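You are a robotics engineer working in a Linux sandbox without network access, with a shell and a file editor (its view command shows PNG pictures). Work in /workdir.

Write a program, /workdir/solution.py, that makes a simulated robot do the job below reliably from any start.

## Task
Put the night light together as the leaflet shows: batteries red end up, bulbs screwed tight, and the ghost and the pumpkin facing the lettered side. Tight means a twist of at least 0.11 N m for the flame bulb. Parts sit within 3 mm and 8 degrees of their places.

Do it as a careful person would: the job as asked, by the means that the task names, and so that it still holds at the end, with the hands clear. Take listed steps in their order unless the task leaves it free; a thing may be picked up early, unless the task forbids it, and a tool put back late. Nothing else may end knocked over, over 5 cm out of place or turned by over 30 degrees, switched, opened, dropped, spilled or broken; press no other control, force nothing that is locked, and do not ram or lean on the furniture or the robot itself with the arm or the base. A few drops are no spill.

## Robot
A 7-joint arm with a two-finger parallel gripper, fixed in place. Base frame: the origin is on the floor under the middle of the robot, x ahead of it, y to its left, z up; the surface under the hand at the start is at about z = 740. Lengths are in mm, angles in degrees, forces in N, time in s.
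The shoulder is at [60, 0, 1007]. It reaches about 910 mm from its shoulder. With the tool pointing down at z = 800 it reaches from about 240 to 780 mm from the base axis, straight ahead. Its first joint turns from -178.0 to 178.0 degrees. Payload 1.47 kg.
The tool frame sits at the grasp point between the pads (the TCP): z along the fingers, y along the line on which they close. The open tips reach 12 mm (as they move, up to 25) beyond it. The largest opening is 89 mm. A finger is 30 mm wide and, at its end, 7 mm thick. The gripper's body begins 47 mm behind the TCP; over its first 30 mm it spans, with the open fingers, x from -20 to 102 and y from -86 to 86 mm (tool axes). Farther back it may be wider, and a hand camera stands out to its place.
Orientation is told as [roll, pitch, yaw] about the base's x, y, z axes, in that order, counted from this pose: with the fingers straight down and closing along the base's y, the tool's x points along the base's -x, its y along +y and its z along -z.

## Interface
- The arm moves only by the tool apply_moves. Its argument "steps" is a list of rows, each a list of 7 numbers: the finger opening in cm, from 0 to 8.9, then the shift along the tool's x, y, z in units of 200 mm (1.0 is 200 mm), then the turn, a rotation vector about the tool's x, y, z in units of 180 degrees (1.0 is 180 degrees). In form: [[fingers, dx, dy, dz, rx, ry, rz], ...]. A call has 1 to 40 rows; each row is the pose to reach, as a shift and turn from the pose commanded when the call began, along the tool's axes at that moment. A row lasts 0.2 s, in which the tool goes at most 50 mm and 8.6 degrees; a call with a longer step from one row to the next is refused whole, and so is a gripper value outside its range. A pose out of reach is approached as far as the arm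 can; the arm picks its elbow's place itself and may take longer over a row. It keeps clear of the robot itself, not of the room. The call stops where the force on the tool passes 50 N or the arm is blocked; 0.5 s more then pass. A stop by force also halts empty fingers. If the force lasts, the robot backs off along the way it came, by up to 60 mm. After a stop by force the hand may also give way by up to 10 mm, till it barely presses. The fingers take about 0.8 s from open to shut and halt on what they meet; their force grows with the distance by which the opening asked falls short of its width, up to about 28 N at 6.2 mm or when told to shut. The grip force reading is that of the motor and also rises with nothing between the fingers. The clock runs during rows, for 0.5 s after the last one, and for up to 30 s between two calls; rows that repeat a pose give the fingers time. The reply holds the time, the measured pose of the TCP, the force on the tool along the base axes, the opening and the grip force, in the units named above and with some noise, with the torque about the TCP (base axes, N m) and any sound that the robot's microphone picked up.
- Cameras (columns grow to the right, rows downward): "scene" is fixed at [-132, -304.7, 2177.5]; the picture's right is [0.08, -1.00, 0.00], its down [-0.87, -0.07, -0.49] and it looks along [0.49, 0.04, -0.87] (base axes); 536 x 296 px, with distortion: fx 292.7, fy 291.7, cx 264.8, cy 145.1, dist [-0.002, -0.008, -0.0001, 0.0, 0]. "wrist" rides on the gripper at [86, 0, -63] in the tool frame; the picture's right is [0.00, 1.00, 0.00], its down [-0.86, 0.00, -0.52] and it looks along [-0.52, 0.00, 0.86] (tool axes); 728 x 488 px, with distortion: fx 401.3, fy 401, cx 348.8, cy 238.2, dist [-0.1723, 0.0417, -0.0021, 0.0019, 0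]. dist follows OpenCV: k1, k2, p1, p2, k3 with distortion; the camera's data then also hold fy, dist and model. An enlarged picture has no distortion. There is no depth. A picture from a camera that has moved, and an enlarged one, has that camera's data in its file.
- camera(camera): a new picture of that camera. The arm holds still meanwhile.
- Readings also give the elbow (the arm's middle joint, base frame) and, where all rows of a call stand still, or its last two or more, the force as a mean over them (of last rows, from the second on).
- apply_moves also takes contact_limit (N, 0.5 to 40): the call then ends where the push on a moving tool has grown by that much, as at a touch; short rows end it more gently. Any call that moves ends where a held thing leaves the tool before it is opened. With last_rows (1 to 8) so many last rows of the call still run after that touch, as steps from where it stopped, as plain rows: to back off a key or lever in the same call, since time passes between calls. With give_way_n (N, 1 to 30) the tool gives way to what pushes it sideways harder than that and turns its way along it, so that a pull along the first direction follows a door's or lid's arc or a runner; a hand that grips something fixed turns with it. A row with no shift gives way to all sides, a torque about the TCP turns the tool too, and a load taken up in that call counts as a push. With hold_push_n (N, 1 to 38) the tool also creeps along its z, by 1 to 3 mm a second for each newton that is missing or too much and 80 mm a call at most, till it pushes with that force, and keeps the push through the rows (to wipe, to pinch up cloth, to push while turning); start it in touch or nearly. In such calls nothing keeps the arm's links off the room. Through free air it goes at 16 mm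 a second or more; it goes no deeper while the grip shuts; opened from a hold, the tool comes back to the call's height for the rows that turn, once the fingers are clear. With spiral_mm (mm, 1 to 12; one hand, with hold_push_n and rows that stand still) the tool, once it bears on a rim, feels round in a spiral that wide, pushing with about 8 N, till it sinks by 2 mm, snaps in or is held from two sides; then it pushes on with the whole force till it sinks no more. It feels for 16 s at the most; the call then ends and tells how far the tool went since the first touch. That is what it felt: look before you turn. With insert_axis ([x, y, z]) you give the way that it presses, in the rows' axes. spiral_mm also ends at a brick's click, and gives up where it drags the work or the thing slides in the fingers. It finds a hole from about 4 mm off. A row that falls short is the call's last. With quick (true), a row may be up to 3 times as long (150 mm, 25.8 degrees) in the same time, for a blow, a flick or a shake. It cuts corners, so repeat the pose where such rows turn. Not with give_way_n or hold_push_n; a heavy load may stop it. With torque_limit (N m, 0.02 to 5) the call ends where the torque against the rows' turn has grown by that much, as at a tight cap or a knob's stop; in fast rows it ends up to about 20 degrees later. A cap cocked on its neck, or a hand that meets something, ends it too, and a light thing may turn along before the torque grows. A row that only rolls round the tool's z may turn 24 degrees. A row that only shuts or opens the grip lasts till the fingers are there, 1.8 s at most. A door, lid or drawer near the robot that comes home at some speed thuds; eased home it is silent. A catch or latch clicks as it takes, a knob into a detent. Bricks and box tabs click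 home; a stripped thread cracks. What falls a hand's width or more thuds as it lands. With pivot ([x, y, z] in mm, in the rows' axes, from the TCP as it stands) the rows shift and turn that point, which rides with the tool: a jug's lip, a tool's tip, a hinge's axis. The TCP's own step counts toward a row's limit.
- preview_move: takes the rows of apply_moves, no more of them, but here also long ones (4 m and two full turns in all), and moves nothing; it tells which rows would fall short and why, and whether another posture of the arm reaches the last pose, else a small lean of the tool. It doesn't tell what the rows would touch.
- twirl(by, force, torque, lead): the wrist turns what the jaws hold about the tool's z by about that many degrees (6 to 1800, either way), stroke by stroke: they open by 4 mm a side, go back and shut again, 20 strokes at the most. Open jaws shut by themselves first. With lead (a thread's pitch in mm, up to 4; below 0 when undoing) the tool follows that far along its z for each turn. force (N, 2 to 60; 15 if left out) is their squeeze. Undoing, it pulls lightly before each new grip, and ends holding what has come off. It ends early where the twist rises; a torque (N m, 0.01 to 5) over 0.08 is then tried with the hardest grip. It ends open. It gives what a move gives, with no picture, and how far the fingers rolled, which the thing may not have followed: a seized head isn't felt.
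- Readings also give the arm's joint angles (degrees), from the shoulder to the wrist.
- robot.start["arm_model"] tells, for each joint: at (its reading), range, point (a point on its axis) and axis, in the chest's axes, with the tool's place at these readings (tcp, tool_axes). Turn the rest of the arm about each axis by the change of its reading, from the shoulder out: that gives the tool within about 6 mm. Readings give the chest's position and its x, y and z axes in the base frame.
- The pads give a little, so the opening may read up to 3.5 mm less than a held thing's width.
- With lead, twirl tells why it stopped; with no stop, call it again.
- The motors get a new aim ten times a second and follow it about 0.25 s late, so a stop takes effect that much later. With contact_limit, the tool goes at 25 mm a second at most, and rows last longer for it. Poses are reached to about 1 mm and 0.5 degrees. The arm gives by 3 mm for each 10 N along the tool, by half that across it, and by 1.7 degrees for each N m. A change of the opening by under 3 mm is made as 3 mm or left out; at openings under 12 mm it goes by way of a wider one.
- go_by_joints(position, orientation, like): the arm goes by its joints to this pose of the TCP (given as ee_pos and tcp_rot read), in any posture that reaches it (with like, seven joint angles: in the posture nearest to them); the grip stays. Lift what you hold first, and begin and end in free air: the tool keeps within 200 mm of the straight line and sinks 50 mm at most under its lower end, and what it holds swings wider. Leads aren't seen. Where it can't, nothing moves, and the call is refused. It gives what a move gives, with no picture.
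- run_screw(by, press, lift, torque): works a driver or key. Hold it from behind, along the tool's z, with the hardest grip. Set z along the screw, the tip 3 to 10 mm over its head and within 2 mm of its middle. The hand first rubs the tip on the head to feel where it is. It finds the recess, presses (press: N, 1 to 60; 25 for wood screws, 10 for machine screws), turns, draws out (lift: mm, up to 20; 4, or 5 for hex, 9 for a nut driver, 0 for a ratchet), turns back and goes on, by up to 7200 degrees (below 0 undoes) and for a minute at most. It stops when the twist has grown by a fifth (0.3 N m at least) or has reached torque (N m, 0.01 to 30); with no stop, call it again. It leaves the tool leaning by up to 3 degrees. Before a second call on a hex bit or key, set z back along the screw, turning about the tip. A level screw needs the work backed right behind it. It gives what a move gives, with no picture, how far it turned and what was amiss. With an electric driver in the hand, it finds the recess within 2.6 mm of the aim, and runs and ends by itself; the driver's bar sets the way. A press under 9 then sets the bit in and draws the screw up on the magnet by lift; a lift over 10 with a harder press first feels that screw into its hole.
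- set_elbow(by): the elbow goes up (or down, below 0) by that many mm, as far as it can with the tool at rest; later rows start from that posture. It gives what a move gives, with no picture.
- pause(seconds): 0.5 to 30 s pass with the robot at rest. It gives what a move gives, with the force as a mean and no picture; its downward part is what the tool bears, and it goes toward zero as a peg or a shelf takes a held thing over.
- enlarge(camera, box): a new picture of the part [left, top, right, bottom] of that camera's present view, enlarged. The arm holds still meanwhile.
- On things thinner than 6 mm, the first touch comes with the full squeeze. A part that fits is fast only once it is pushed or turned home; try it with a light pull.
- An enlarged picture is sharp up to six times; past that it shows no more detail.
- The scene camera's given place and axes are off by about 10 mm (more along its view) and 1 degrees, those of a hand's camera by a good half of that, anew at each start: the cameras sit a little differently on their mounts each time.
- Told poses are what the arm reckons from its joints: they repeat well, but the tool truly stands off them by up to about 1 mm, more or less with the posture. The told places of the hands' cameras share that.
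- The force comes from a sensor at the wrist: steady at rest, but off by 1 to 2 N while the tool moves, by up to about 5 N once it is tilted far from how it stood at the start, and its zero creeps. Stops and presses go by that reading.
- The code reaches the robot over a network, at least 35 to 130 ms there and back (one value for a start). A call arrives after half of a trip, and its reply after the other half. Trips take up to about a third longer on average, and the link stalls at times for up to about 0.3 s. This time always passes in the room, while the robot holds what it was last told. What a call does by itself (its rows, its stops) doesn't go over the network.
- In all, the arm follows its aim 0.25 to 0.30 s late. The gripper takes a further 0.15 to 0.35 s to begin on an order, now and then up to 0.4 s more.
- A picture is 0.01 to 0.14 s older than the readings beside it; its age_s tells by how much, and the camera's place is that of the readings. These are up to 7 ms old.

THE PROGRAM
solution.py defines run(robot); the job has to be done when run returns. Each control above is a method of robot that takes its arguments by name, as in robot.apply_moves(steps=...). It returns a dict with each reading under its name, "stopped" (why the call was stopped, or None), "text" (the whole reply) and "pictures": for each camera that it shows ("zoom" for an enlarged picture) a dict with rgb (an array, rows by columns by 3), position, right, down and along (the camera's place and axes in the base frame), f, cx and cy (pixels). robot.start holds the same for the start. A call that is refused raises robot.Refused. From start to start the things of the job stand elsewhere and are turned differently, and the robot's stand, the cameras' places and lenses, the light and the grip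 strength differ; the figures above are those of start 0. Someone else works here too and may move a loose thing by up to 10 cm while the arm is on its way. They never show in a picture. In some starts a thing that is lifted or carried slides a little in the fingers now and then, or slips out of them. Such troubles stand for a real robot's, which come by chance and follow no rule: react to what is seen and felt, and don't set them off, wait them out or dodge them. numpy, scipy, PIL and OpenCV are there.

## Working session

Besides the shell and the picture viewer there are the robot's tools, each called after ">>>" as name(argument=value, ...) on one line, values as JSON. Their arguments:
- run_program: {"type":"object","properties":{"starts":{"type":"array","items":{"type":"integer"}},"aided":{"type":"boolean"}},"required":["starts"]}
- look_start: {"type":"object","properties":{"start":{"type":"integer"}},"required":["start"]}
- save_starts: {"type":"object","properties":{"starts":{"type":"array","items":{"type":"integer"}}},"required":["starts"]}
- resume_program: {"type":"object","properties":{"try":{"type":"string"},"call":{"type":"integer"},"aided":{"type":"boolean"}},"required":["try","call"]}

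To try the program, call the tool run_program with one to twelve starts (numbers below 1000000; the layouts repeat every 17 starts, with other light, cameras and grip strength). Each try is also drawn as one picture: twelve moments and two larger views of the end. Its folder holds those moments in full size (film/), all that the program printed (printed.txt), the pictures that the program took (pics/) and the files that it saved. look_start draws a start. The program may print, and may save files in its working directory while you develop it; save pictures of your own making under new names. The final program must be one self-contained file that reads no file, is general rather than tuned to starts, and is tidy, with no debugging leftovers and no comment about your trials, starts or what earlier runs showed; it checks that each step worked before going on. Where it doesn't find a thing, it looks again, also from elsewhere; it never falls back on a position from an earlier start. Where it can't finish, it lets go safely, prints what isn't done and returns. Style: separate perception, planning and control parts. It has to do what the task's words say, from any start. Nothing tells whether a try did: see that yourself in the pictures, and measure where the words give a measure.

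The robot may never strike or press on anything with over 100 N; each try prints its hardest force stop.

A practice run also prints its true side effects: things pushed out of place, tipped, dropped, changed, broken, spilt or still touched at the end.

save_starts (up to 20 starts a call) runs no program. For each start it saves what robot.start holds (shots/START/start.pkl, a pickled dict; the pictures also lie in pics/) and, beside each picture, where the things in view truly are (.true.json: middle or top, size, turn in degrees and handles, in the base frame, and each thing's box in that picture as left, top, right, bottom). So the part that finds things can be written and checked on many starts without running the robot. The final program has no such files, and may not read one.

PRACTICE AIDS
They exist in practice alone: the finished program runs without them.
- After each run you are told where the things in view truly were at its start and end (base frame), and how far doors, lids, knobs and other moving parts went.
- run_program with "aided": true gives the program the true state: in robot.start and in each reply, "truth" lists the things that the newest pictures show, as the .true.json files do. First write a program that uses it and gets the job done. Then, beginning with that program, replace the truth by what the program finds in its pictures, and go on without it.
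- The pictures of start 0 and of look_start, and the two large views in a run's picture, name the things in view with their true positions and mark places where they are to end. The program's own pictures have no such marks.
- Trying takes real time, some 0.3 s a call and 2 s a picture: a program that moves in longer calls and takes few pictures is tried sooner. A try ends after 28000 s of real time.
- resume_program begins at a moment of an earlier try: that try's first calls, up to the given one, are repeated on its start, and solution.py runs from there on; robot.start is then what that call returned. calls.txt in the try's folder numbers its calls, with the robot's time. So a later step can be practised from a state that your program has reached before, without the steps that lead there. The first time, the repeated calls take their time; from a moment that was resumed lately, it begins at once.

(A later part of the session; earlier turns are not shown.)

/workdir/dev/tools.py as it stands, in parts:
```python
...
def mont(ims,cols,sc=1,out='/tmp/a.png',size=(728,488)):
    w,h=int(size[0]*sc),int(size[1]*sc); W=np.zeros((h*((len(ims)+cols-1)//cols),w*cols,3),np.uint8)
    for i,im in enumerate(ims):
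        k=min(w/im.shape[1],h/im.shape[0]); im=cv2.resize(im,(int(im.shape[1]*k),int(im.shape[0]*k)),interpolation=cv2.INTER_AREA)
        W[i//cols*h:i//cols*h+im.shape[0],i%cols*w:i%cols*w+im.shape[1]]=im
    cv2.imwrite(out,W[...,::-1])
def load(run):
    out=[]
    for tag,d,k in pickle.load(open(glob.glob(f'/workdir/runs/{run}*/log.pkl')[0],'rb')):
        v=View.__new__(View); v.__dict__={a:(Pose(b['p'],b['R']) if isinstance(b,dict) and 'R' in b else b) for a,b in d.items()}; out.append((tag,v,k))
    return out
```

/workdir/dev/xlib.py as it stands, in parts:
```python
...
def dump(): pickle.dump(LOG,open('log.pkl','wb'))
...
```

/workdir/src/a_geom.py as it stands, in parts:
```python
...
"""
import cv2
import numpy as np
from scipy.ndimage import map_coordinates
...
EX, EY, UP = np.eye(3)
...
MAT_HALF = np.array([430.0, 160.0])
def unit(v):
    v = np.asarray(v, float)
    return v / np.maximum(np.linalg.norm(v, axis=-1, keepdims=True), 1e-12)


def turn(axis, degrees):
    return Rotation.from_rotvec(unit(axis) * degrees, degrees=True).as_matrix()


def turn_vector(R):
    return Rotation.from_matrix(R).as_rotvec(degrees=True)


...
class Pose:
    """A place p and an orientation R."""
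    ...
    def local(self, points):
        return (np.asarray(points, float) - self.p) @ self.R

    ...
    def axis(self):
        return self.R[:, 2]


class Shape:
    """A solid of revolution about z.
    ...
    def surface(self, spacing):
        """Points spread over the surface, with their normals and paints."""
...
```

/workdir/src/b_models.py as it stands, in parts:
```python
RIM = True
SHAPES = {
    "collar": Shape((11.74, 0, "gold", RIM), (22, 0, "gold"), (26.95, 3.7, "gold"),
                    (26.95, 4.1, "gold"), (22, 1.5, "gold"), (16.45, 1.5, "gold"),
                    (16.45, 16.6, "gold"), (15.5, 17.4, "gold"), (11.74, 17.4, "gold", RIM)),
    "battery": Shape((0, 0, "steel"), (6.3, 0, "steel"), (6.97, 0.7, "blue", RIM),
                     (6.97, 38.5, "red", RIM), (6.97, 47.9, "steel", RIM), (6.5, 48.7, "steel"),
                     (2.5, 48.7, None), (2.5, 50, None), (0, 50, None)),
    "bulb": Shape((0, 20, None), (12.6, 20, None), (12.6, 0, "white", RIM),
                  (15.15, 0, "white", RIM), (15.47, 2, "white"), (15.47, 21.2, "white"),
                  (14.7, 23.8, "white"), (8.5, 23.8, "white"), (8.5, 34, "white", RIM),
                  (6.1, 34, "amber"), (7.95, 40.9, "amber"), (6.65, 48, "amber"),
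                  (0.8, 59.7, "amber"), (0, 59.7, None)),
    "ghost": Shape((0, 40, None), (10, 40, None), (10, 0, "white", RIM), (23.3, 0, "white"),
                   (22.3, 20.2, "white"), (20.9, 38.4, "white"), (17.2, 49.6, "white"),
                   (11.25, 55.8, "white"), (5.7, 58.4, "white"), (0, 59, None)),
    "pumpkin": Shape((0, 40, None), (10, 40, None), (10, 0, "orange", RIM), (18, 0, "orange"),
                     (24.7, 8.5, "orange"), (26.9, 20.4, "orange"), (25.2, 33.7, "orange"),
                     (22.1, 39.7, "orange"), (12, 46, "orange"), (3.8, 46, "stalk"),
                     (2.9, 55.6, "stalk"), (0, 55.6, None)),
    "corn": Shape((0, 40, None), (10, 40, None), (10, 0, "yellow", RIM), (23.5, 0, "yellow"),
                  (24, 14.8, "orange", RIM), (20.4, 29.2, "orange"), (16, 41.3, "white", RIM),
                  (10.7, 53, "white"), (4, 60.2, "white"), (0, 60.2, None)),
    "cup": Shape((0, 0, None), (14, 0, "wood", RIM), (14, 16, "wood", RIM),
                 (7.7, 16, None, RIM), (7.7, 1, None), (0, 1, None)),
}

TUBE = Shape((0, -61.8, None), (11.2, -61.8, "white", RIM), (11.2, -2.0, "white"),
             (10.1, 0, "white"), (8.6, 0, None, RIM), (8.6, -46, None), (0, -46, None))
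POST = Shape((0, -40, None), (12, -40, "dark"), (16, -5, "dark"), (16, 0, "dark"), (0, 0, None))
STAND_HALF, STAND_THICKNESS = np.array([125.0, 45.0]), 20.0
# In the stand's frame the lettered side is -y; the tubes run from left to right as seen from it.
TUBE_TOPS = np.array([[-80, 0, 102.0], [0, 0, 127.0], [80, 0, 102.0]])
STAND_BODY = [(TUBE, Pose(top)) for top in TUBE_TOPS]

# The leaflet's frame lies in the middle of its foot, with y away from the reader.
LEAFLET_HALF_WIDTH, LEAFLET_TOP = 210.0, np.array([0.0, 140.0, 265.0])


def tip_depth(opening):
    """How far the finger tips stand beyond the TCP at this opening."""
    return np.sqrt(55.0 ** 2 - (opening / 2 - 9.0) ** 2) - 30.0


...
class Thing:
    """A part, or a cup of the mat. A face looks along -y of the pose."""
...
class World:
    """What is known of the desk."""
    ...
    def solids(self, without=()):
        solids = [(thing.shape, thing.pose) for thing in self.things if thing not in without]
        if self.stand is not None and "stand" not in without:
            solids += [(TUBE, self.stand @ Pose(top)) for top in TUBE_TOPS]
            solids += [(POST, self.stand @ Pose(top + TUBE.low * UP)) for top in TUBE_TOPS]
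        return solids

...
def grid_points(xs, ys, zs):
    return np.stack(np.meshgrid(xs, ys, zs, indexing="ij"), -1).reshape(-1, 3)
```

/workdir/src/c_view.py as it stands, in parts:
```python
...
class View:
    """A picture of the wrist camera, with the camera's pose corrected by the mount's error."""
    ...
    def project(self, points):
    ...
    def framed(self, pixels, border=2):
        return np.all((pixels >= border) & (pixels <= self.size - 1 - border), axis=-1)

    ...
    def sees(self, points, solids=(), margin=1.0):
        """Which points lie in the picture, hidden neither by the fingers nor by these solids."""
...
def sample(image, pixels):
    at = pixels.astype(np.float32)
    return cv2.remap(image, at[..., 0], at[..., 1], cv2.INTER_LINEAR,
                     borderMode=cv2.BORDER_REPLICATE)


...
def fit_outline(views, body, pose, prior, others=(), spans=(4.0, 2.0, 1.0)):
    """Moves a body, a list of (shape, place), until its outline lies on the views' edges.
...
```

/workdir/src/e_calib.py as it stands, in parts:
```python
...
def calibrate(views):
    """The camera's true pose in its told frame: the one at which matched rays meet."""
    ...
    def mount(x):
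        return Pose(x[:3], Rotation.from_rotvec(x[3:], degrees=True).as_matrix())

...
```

```bash
cd /workdir; cat > dev/data.py <<'EOF'
exec(open('/workdir/dev/tools.py').read())
RUNS=['011_start0','012_start1','011_start3','012_start4','012_start5','012_start7','012_start11','012_start12','012_start14','012_start15','012_start16']
KIND={'drip collar':'collar','battery':'battery','flame bulb':'bulb','ghost shade':'ghost','pumpkin shade':'pumpkin','candy corn shade':'corn'}
def loadx(run):
    out=[];T=None
    for tag,d,k in pickle.load(open(f'/workdir/runs/{run}/log.pkl','rb')):
        if tag=='truth': T=k['t']; continue
        v=View.__new__(View); v.__dict__={a:(Pose(b['p'],b['R']) if isinstance(b,dict) and 'R' in b else b) for a,b in d.items()}; out.append((tag,v,k))
    c=f'/workdir/runs/{run}/mount.pkl'
    if os.path.exists(c): p,R=pickle.load(open(c,'rb')); E=Pose(p,R)
    else:
        E=calibrate([v for t,v,k in out if t!='close']); pickle.dump((E.p,E.R),open(c,'wb'))
    for t,v,k in out: v.camera=v.told@E
    return out,T,E
EOF
cat > /tmp/t.py <<'EOF'
exec(open('/workdir/dev/data.py').read())
import time
for r in RUNS:
    t0=time.time(); V,T,E=loadx(r)
    s=[t for t in T if 'stand' in t['name']][0]; S=Pose([*s['centre'][:2],746],turn(UP,s['yaw']))
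    S2,q=fit_outline([v for t,v,k in V if t=='cal'],STAND_BODY,S,lambda p:p.axis[:2]*2000)
    E2=calibrate([v for t,v,k in V if t in('find','survey','first')])
    print(r,E.p,turn_vector(E.R),'d',S2.p-S.p,round(q,2),'surveyonly',E2.p-E.p,turn_vector(E2.R.T@E.R),len(T),round(time.time()-t0,1))
for t in T: print({k:v for k,v in t.items() if k!='box'})
EOF
python3 /tmp/t.py
```

```text
011_start0 [-2.9  -0.62  2.1 ] [ 0.21  0.29 -0.8 ] d [1.   0.9  0.77] 0.93 surveyonly [0.25 0.19 0.46] [ 0.02 -0.03 -0.  ] 14 4.0
012_start1 [-4.31  1.85 -0.27] [-0.11  0.14 -0.06] d [ 0.17 -0.17 -0.09] 0.98 surveyonly [-0.29  1.62 -3.19] [-0.03  0.    0.03] 15 4.4
011_start3 [ 0.28  1.57 -8.52] [ 0.42  0.24 -0.56] d [ 0.74 -0.81  0.46] 0.94 surveyonly [-0.1  -0.6   2.35] [0.01 0.03 0.03] 15 5.1
012_start4 [0.64 4.22 1.46] [ 0.08 -0.62  0.44] d [ 1.7  -0.47  1.43] 0.85 surveyonly [ 1.08 -1.84  2.46] [ 0.16  0.07 -0.07] 15 5.5
012_start5 [-1.66  2.26  6.41] [-0.34 -0.41 -0.5 ] d [0.08 1.17 0.89] 0.96 surveyonly [ 0.35 -1.91  5.15] [ 0.09  0.04 -0.  ] 14 4.7
012_start7 [-2.    4.24 12.57] [ 0.31 -0.17 -0.06] d [ 0.19  1.47 -1.15] 0.8 surveyonly [-0.15 -0.17 -1.94] [ 0.06 -0.02 -0.  ] 15 4.5
012_start11 [ 2.35 -3.19  7.16] [ 0.08 -0.39  0.09] d [-0.83  0.25  0.39] 0.97 surveyonly [-0.7   2.05 -6.9 ] [ 0.03 -0.04  0.06] 15 4.4
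012_start12 [ 8.37 -0.51 -3.61] [ 0.29 -0.22 -0.31] d [-1.12 -0.78  0.05] 0.97 surveyonly [ 0.46 -0.88  3.51] [ 0.01 -0.01  0.02] 15 4.2
012_start14 [ 2.56  3.76 -0.11] [0.07 0.1  0.03] d [-1.43  1.82 -0.54] 0.87 surveyonly [-0.2   2.48 -9.81] [0.11 0.04 0.05] 14 4.6
012_start15 [-4.65  2.95  7.7 ] [-0.07  0.28  0.25] d [0.07 0.97 0.87] 0.97 surveyonly [-0.5   1.3  -6.69] [-0.03 -0.05  0.03] 14 4.7
012_start16 [  2.13   4.76 -11.8 ] [-0.06  0.22  0.08] d [-1.2   0.39  0.45] 0.98 surveyonly [-0.9   1.45 -6.57] [0.02 0.   0.03] 15 4.3
{'name': 'candle stand', 'centre': [367.0, 424.0, 809.0], 'size': [250.0, 90.0, 127.0], 'yaw': -45.0, 'tilt': 0, 'foot_top_z': [746.0, 873.0]}
{'name': 'drip collar', 'centre': [189.0, 419.0, 755.0], 'size': [54.0, 54.0, 18.0], 'yaw': 22.0, 'tilt': 0, 'foot_top_z': [746.0, 764.0]}
{'name': 'battery', 'centre': [361.0, 569.0, 771.0], 'size': [14.0, 14.0, 50.0], 'yaw': -169.0, 'tilt': 0, 'foot_top_z': [746.0, 796.0]}
{'name': 'drip collar', 'centre': [66.0, 475.0, 755.0], 'size': [54.0, 54.0, 18.0], 'yaw': 158.0, 'tilt': 0, 'foot_top_z': [746.0, 764.0]}
{'name': 'battery', 'centre': [175.0, 692.0, 771.0], 'size': [14.0, 14.0, 50.0], 'yaw': -32.0, 'tilt': 0, 'foot_top_z': [746.0, 796.0]}
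{'name': 'drip collar', 'centre': [154.0, 786.0, 754.0], 'size': [54.0, 54.0, 18.0], 'yaw': 137.0, 'tilt': 14, 'foot_top_z': [739.0, 769.0]}
{'name': 'battery', 'centre': [168.0, 600.0, 771.0], 'size': [14.0, 14.0, 50.0], 'yaw': -68.0, 'tilt': 0, 'foot_top_z': [746.0, 796.0]}
{'name': 'ghost shade', 'centre': [590.0, 233.0, 776.0], 'size': [47.0, 45.0, 60.0], 'yaw': 74.0, 'tilt': 0, 'foot_top_z': [746.0, 806.0]}
{'name': 'pumpkin shade', 'centre': [271.0, 320.0, 774.0], 'size': [54.0, 51.0, 57.0], 'yaw': 0.0, 'tilt': 0, 'foot_top_z': [746.0, 803.0]}
{'name': 'candy corn shade', 'centre': [540.0, 103.0, 777.0], 'size': [48.0, 46.0, 62.0], 'yaw': -169.0, 'tilt': 0, 'foot_top_z': [746.0, 808.0]}
{'name': 'flame bulb', 'centre': [534.0, 272.0, 761.0], 'size': [31.0, 31.0, 60.0], 'yaw': 152.0, 'tilt': 90, 'foot_top_z': [746.0, 777.0]}
{'name': 'flame bulb', 'centre': [726.0, 261.0, 753.0], 'size': [31.0, 31.0, 60.0], 'yaw': 1.0, 'tilt': 110, 'foot_top_z': [722.0, 783.0]}
{'name': 'lamp board', 'centre': [325.0, 381.0, 751.0], 'size': [860.0, 320.0, 22.0], 'yaw': -45.0, 'tilt': 0, 'foot_top_z': [740.0, 762.0]}
{'name': 'night light leaflet', 'centre': [499.0, 614.0, 873.0], 'size': [420.0, 193.0, 265.0], 'yaw': -43.0, 'tilt': 0, 'foot_top_z': [740.0, 1005.0]}
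{'name': 'flame bulb', 'centre': [671.0, 48.0, 755.0], 'size': [31.0, 31.0, 60.0], 'yaw': 43.0, 'tilt': 90, 'foot_top_z': [740.0, 771.0]}
```

```bash
cd /workdir; cat >> dev/data.py <<'EOF'
def true_things(V,T,run):
    c=f'/workdir/runs/{run}/things.pkl'
    if os.path.exists(c): return [(k,Pose(p,R),q) for k,p,R,q in pickle.load(open(c,'rb'))]
    out=[]
    views=[v for t,v,k in V]
    for t in T:
        if t['name'] not in KIND: continue
        kind=KIND[t['name']]; sh=SHAPES[kind]; C=np.array(t['centre']); best=None
        if any(k==kind and np.linalg.norm(P(sh.middle)-C)<10 for k,P,q in out): continue
        for d in ([0] if t['tilt']==0 else np.arange(0,360,90) if t['tilt']>60 else np.arange(0,360,45)):
            R=turn(UP,t['yaw']+d)@turn(EY,t['tilt'])@turn(UP,-d if t['tilt']<60 else 0); P0=Pose(C-R@sh.middle,R)
            P,q=fit_outline(views,[(sh,Pose())],P0,lambda p:np.r_[(p(sh.middle)-C)/1.0,(p.axis-P0.axis)/.03],spans=(2,1))
            if best is None or q>best[2]: best=(kind,P,q)
        out.append(best)
    pickle.dump([(k,P.p,P.R,q) for k,P,q in out],open(c,'wb')); return out
def true_world(V,T,run):
    W=World(); g=lambda n:[t for t in T if n in t['name']][0]
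    s=g('stand'); W.stand=Pose([*s['centre'][:2],746],turn(UP,s['yaw']))
    s=g('board'); W.mat=Pose([*s['centre'][:2],746],turn(UP,s['yaw']))
    s=g('leaflet'); W.leaflet=Pose([*s['centre'][:2],740],turn(UP,s['yaw']))@Pose([0,-96.5,0])
    W.things=[Thing(k,P) for k,P,q in true_things(V,T,run)]
    return W
EOF
cat > /tmp/t.py <<'EOF'
exec(open('/workdir/dev/data.py').read())
S={}
for r in RUNS:
    V,T,E=loadx(r); W=true_world(V,T,r)
    print(r,[(k[:3],round(q,2)) for k,P,q in true_things(V,T,r)])
    for vi,(tag,v,k) in enumerate(V):
        img=cv2.GaussianBlur(v.rgb.astype(np.float32),(0,0),.7)
        def add(name,pts):
            if len(pts): S.setdefault(name,[]).append((r,vi,tag,sample(img,v.project(pts)[None])[0]))
        sol=W.solids()
        for sh,P in sol:
            pts,nr,pa=sh.surface(2.5); pts=P(pts); nr=nr@P.R.T
            ok=np.sum(nr*unit(v.eye-pts),1)>0.5
            if not v.framed(v.project(P.p)): continue
            ok[ok]=v.sees(pts[ok],sol,5)
            kind=[n for n,s in SHAPES.items() if s is sh]; kind=kind[0] if kind else 'stand'
            for p in set(pa): add(kind+'.'+p,pts[ok&(pa==p)])
        g=W.mat(grid_points(np.arange(-520,520,8),np.arange(-200,210,8),[0])); l=np.abs(W.mat.local(g)[:,:2])
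        on=np.all(l<MAT_HALF-6,1); off=np.any(l>MAT_HALF+8,1); g[off,2]=740
        st=np.all(np.abs(W.stand.local(g)[:,:2])<STAND_HALF+25,1)
        ok=v.sees(g,sol,8)&~st
        add('mat',g[ok&on]); add('desk',g[ok&off])
        g=W.stand(grid_points(np.arange(-110,110,4),np.arange(0,35,4),[20])); add('plate',g[v.sees(g,sol,8)])
pickle.dump(S,open('/tmp/S.pkl','wb'))
EOF
python3 /tmp/t.py
cat > /tmp/u.py <<'EOF'
import pickle,numpy as np
np.set_printoptions(suppress=True,precision=2,linewidth=170)
S=pickle.load(open('/tmp/S.pkl','rb'))
runs=sorted({s[0] for s in S['mat']})
for r in runs:
    print(r,[np.round(np.median(c,0)).astype(int).tolist() for rr,vi,tag,c in S['mat'] if rr==r and len(c)>30][::3])
EOF
python3 /tmp/u.py
```

```text
Traceback (most recent call last):
  File "/tmp/t.py", line 4, in <module>
    V,T,E=loadx(r); W=true_world(V,T,r)
                      ~~~~~~~~~~^^^^^^^
  File "<string>", line 34, in true_world
  File "<string>", line 31, in <lambda>
IndexError: list index out of range
Traceback (most recent call last):
  File "/tmp/u.py", line 3, in <module>
    S=pickle.load(open('/tmp/S.pkl','rb'))
                  ~~~~^^^^^^^^^^^^^^^^^^^
FileNotFoundError: [Errno 2] No such file or directory: '/tmp/S.pkl'
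```

```bash
cd /workdir; python3 - <<'EOF'
import re
s=open('dev/data.py').read()
s=s.replace("    s=g('leaflet'); W.leaflet=","    if any('leaflet' in t['name'] for t in T): s=g('leaflet'); W.leaflet=")
open('dev/data.py','w').write(s)
EOF
python3 /tmp/t.py; python3 /tmp/u.py
```

```text
011_start0 [('col', 0.86), ('bat', 0.84), ('col', 0.78), ('bat', 0.83), ('col', 0.79), ('bat', 0.91), ('gho', 0.77), ('pum', 0.86), ('cor', 0.86), ('bul', 0.82), ('bul', 0.86), ('bul', 0.85)]
012_start1 [('col', 0.88), ('col', 0.84), ('bat', 0.9), ('col', 0.87), ('bat', 0.83), ('gho', 0.96), ('pum', 0.89), ('cor', 0.93), ('bul', 0.87), ('bul', 0.87), ('bul', 0.9), ('bat', 0.82)]
011_start3 [('col', 0.88), ('bat', 0.76), ('col', 0.86), ('bat', 0.95), ('col', 0.84), ('bat', 0.87), ('gho', 0.68), ('pum', 0.92), ('cor', 0.94), ('bul', 0.72), ('bul', 0.86), ('bul', 0.84)]
012_start4 [('col', 0.85), ('bat', 0.94), ('col', 0.85), ('bat', 0.89), ('col', 0.81), ('bat', 0.82), ('gho', 0.7), ('pum', 0.82), ('cor', 0.78), ('bul', 0.82), ('bul', 0.49), ('bul', 0.57)]
012_start5 [('col', 0.86), ('bat', 0.91), ('col', 0.85), ('bat', 0.92), ('col', 0.84), ('bat', 0.95), ('gho', 0.87), ('pum', 0.92), ('cor', 0.96), ('bul', 0.9), ('bul', 0.85), ('bul', 0.84)]
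012_start7 [('col', 0.8), ('bat', 0.74), ('col', 0.8), ('bat', 0.95), ('col', 0.83), ('bat', 0.94), ('gho', 0.79), ('pum', 0.7), ('cor', 0.96), ('bul', 0.75), ('bul', 0.85), ('bul', 0.91)]
012_start11 [('col', 0.87), ('bat', 0.83), ('col', 0.83), ('bat', 0.86), ('col', 0.87), ('bat', 0.87), ('gho', 0.77), ('pum', 0.89), ('cor', 0.94), ('bul', 0.92), ('bul', 0.87), ('bul', 0.81)]
012_start12 [('col', 0.9), ('col', 0.85), ('bat', 0.96), ('col', 0.88), ('bat', 0.94), ('gho', 0.86), ('cor', 0.95), ('bul', 0.85), ('bul', 0.85), ('bul', 0.87), ('bat', 0.92), ('pum', 0.91)]
012_start14 [('col', 0.86), ('bat', 0.85), ('col', 0.79), ('bat', 0.84), ('col', 0.81), ('bat', 0.89), ('gho', 0.92), ('pum', 0.84), ('cor', 0.91), ('bul', 0.85), ('bul', 0.89), ('bul', 0.8)]
012_start15 [('col', 0.88), ('bat', 0.88), ('col', 0.82), ('bat', 0.91), ('col', 0.83), ('bat', 0.92), ('gho', 0.66), ('pum', 0.88), ('bul', 0.81), ('bul', 0.3), ('bul', 0.51), ('cor', 0.96)]
012_start16 [('col', 0.91), ('bat', 0.91), ('col', 0.86), ('bat', 0.91), ('col', 0.86), ('bat', 0.94), ('gho', 0.83), ('pum', 0.95), ('cor', 0.95), ('bul', 0.85), ('bul', 0.68), ('bul', 0.91)]
011_start0 [[152, 168, 140], [143, 157, 131], [150, 165, 139], [156, 172, 143], [144, 158, 131], [152, 166, 136]]
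011_start3 [[154, 174, 145], [136, 153, 128], [127, 144, 120], [138, 156, 130], [132, 149, 123], [113, 126, 100]]
012_start1 [[131, 146, 119], [147, 165, 137], [123, 139, 115], [138, 155, 128], [126, 142, 116], [129, 145, 118]]
012_start11 [[146, 164, 134], [135, 152, 124], [134, 151, 123], [153, 171, 139], [143, 163, 133], [147, 163, 131]]
012_start12 [[161, 172, 139], [139, 148, 118], [150, 161, 129], [149, 159, 127], [119, 128, 102], [128, 138, 107]]
012_start14 [[143, 165, 139], [149, 170, 143], [146, 168, 141], [144, 166, 139], [144, 166, 140], [123, 141, 117]]
012_start15 [[144, 155, 124], [145, 156, 125], [133, 143, 114], [147, 158, 126], [129, 140, 111], [137, 149, 118]]
012_start16 [[138, 144, 114], [134, 140, 110], [140, 148, 117], [151, 157, 124], [119, 126, 98], [160, 165, 128]]
012_start4 [[135, 144, 116], [136, 146, 118], [138, 147, 119], [149, 160, 129], [126, 133, 107], [156, 168, 136]]
012_start5 [[139, 160, 135], [138, 159, 135], [131, 152, 129], [144, 165, 141], [134, 154, 130], [135, 156, 132]]
012_start7 [[149, 156, 121], [147, 154, 120], [145, 152, 118], [163, 169, 132], [152, 159, 124], [152, 160, 123]]
```

```bash
cd /workdir; cat > /tmp/u.py <<'EOF'
import pickle,numpy as np,cv2
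np.set_printoptions(suppress=True,precision=2,linewidth=170)
S=pickle.load(open('/tmp/S.pkl','rb'))
runs=sorted({s[0] for s in S['mat']})
ref={r:np.median(np.vstack([c for rr,vi,tag,c in S['mat'] if rr==r]),0) for r in runs}
def feat(c,r):
    c=c*np.array([140,155,128])/ref[r]*ref[r][1]/155; l=np.log(c+15)
    return np.c_[l[:,0]-l[:,1],l[:,1]-l[:,2],l.mean(1)]
names=sorted(S); F={}
for n in names:
    F[n]=np.vstack([feat(c,r) for r,vi,tag,c in S[n]]); f=F[n]
    print(n.ljust(16),len(f),np.percentile(f,5,0),np.median(f,0),np.percentile(f,95,0))
pickle.dump(F,open('/tmp/F.pkl','wb'))
cols={'mat':(0,200,0),'desk':(160,110,60),'collar.gold':(200,200,0),'bulb.amber':(255,0,255),'pumpkin.orange':(255,120,0),'corn.yellow':(0,255,255),'battery.blue':(0,0,255),'battery.red':(255,0,0),'ghost.white':(255,255,255),'bulb.white':(150,150,255),'plate':(110,110,110),'pumpkin.stalk':(0,110,110)}
im=np.zeros((800,1600,3),np.uint8); rng=np.random.default_rng(0)
for k in range(1500):
  for n,c in cols.items():
    f=F[n][rng.integers(len(F[n]))]
    cv2.circle(im,(int(250+f[0]*450),int(550-f[1]*380)),1,c,-1)
    cv2.circle(im,(int(1050+f[1]*380),int(780-(f[2]-3.2)*320)),1,c,-1)
for i,(n,c) in enumerate(cols.items()): cv2.putText(im,n,(5,15+16*i),0,.5,c)
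cv2.imwrite('/tmp/a.png',im[...,::-1])
EOF
python3 /tmp/u.py
```

```text
battery.blue     9794 [-0.3  -0.49  3.94] [-0.18 -0.31  4.27] [ 0.17 -0.05  4.7 ]
battery.red      2518 [ 0.38 -0.1   4.11] [0.77 0.15 4.44] [1.05 0.29 4.84]
battery.steel    4926 [-0.02 -0.    4.57] [0.05 0.06 4.83] [0.3  0.19 5.47]
bulb.amber       8388 [0.15 0.43 4.58] [0.26 0.8  5.  ] [0.32 0.98 5.22]
bulb.white       30728 [0.01 0.12 4.68] [0.05 0.16 5.35] [0.11 0.25 5.51]
collar.gold      63828 [0.09 0.48 3.76] [0.26 0.9  4.31] [0.41 1.24 5.05]
corn.orange      11623 [0.36 0.51 4.37] [0.53 0.9  4.59] [0.58 1.1  4.91]
corn.white       7481 [-0.01  0.05  5.15] [0.03 0.09 5.39] [0.12 0.16 5.57]
corn.yellow      3099 [0.1  0.69 4.27] [0.19 1.13 4.46] [0.29 1.41 4.68]
desk             108072 [0.18 0.28 4.67] [0.22 0.37 4.96] [0.27 0.43 5.16]
ghost.white      21964 [-0.01  0.05  4.68] [0.03 0.11 5.21] [0.11 0.16 5.54]
mat              240047 [-0.11  0.16  4.83] [-0.1   0.17  5.07] [-0.07  0.2   5.2 ]
plate            36231 [ 0.02 -0.02  3.92] [ 0.03 -0.    4.33] [0.06 0.03 4.51]
pumpkin.orange   30872 [0.45 0.52 4.23] [0.6  0.93 4.7 ] [0.64 1.19 4.99]
pumpkin.stalk    824 [-0.16  0.51  3.85] [0.09 0.73 4.31] [0.43 0.98 4.7 ]
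stand.dark       18187 [ 0.02 -0.01  3.67] [0.05 0.03 4.18] [0.08 0.16 4.85]
stand.white      20877 [0.03 0.12 4.75] [0.06 0.17 5.23] [0.08 0.21 5.43]
```

View /tmp/a.png

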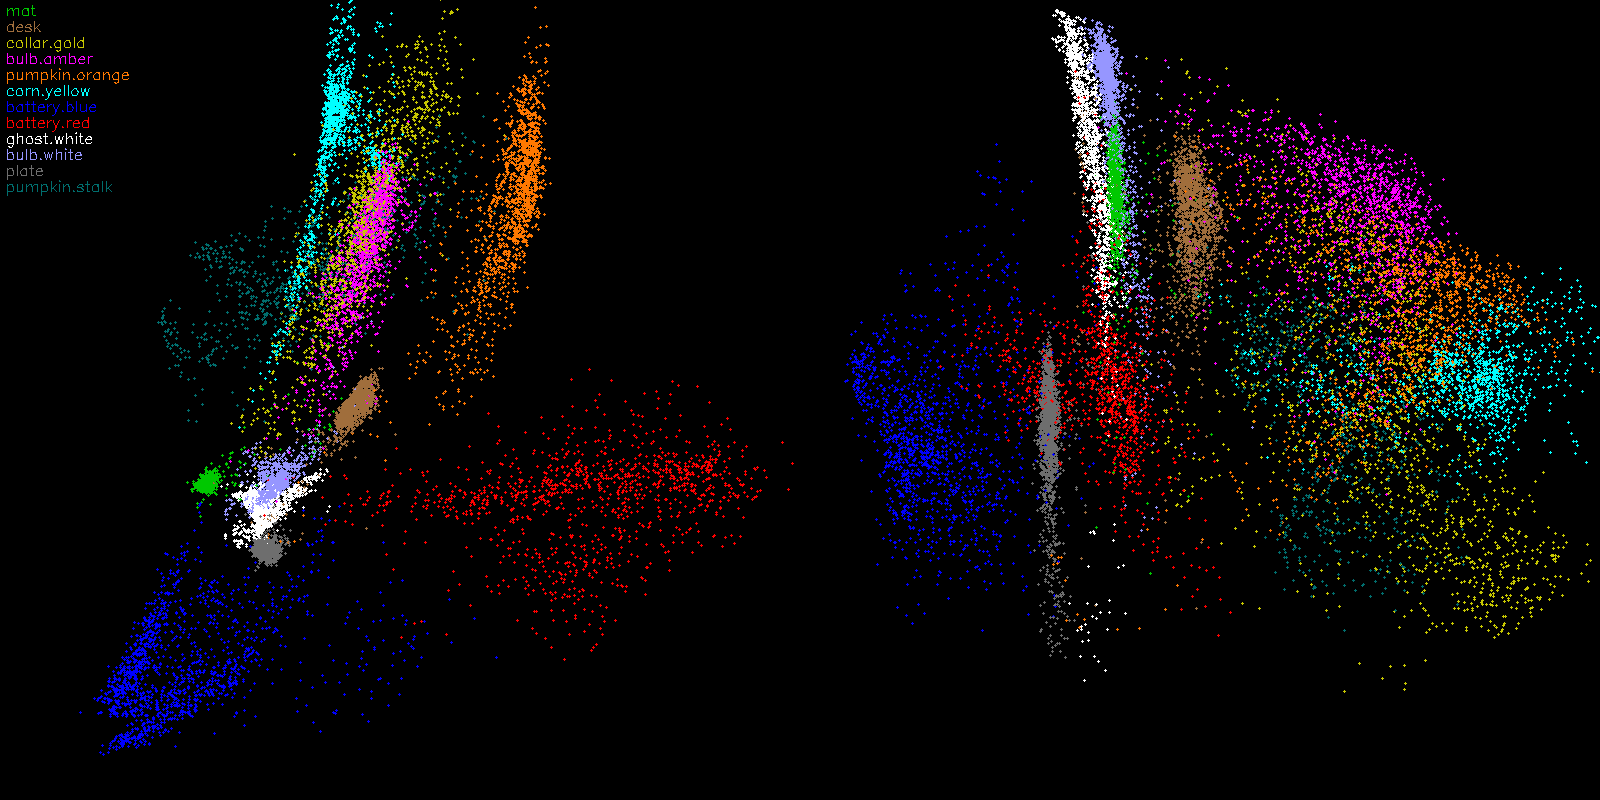

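```bash
cd /workdir; python3 - <<'EOF'
s=open('src/b_models.py').read()
a=s.index('RIM = True'); b=s.index('def tip_depth')
s=s[:a]+'''RIM = True
SHAPES = {
    "collar": Shape((11.74, 0, "gold", RIM), (22, 0, "gold"), (26.95, 3.7, "gold"),
                    (26.95, 4.1, "gold"), (22, 1.5, "gold"), (16.45, 1.5, "gold"),
                    (16.45, 16.6, "gold"), (15.5, 17.4, "gold"), (11.74, 17.4, "gold", RIM)),
    "battery": Shape((0, 0, "any"), (6.3, 0, "any"), (6.97, 0.7, "blue", RIM),
                     (6.97, 38.5, "red", RIM), (6.97, 47.9, "any", RIM), (6.5, 48.7, "any"),
                     (2.5, 48.7, None), (2.5, 50, None), (0, 50, None)),
    "bulb": Shape((0, 20, None), (12.6, 20, None), (12.6, 0, "any", RIM),
                  (15.15, 0, "white", RIM), (15.47, 2, "white"), (15.47, 21.2, "white"),
                  (14.7, 23.8, "white"), (8.5, 23.8, "white"), (8.5, 34, "white", RIM),
                  (6.1, 34, "gold"), (7.95, 40.9, "gold"), (6.65, 48, "gold"),
                  (0.8, 59.7, "gold"), (0, 59.7, None)),
    "ghost": Shape((0, 40, None), (10, 40, None), (10, 0, "white", RIM), (23.3, 0, "white"),
                   (22.3, 20.2, "white"), (20.9, 38.4, "white"), (17.2, 49.6, "white"),
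                   (11.25, 55.8, "white"), (5.7, 58.4, "white"), (0, 59, None)),
    "pumpkin": Shape((0, 40, None), (10, 40, None), (10, 0, "orange", RIM), (18, 0, "orange"),
                     (24.7, 8.5, "orange"), (26.9, 20.4, "orange"), (25.2, 33.7, "orange"),
                     (22.1, 39.7, "orange"), (12, 46, "orange"), (3.8, 46, "any"),
                     (2.9, 55.6, "any"), (0, 55.6, None)),
    "corn": Shape((0, 40, None), (10, 40, None), (10, 0, "gold", RIM), (23.5, 0, "gold"),
                  (24, 14.8, "orange", RIM), (20.4, 29.2, "orange"), (16, 41.3, "white", RIM),
                  (10.7, 53, "white"), (4, 60.2, "white"), (0, 60.2, None)),
    "cup": Shape((0, 0, None), (14, 0, "wood", RIM), (14, 16, "wood", RIM),
                 (7.7, 16, None, RIM), (7.7, 1, None), (0, 1, None)),
}


class Kind(NamedTuple):
    count: int
    paint: str  # the paint by which it is spotted
    rests: tuple  # the tilts at which it comes to rest


KINDS = {
    "collar": Kind(3, "gold", (0, 180)),
    "battery": Kind(3, "blue", (0, 90)),
    "bulb": Kind(3, "white", (0, 90, 110)),
    "ghost": Kind(1, "white", (0, 94)),
    "pumpkin": Kind(1, "orange", (0, 90, 150)),
    "corn": Kind(1, "orange", (0, 105)),
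    "cup": Kind(3, "wood", (0,)),
}

TUBE = Shape((0, -61.8, None), (11.2, -61.8, "white", RIM), (11.2, -2.0, "white"),
             (10.1, 0, "white"), (8.6, 0, None, RIM), (8.6, -46, None), (0, -46, None))
POST = Shape((0, -40, None), (12, -40, "dark"), (16, -5, "dark"), (16, 0, "dark"), (0, 0, None))
STAND_HALF, STAND_THICKNESS = np.array([125.0, 45.0]), 20.0
# In the stand's frame the lettered side is -y; the tubes run from left to right as seen from it.
TUBE_TOPS = np.array([[-80, 0, 102.0], [0, 0, 127.0], [80, 0, 102.0]])
BATS = np.array([[-40, -27, STAND_THICKNESS], [40, -27, STAND_THICKNESS]])
STAND_BODY = [(TUBE, Pose(top)) for top in TUBE_TOPS]

# The leaflet's frame lies in the middle of its foot, with y away from the reader.
LEAFLET_HALF_WIDTH, LEAFLET_TOP = 210.0, np.array([0.0, 140.0, 265.0])


'''+s[b:]
open('src/b_models.py','w').write(s)
s=open('src/a_geom.py').read()
s=s.replace('import cv2\n','from functools import cached_property\nfrom typing import NamedTuple\n\nimport cv2\n')
open('src/a_geom.py','w').write(s)
EOF
cat > /tmp/t.py <<'EOF'
exec(open('/workdir/dev/data.py').read())
ims=[]
for r in ['012_start1','012_start11','012_start16']:
    V,T,E=loadx(r); W=true_world(V,T,r)
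    S,q=fit_outline([v for t,v,k in V if t=='cal'],STAND_BODY,W.stand,lambda p:p.axis[:2]*2000)
    vs=[v for t,v,k in V if t in('cal',)]
    g=grid_points(np.arange(-140,140,.5),np.arange(-60,60,.5),[20]).reshape(560,240,3)
    ims.append(np.median([sample(v.rgb,v.project(S(g))) for v in vs],0).astype(np.uint8).transpose(1,0,2)[::-1])
    v=[v for t,v,k in V if t=='cal'][0]; im=v.rgb.copy()
    L=W.leaflet
    for x in (-210,210):
        for t in np.linspace(0,1,30): cv2.circle(im,tuple(v.project(L(x*EX+t*LEAFLET_TOP)).astype(int)),2,(255,0,255),-1)
    for x in np.linspace(-210,210,30): cv2.circle(im,tuple(v.project(L(x*EX)).astype(int)),2,(255,0,255),-1)
    ims.append(im)
    v=[v for t,v,k in V if t=='find'][0]; im=v.rgb.copy()
    for x in (-210,210):
        for t in np.linspace(0,1,30): cv2.circle(im,tuple(v.project(L(x*EX+t*LEAFLET_TOP)).astype(int)),2,(255,0,255),-1)
    for x in np.linspace(-210,210,30): cv2.circle(im,tuple(v.project(L(x*EX)).astype(int)),2,(255,0,255),-1)
    ims.append(im)
mont(ims,3,560/728)
EOF
python3 /tmp/t.py
```

```text
(no output)
```

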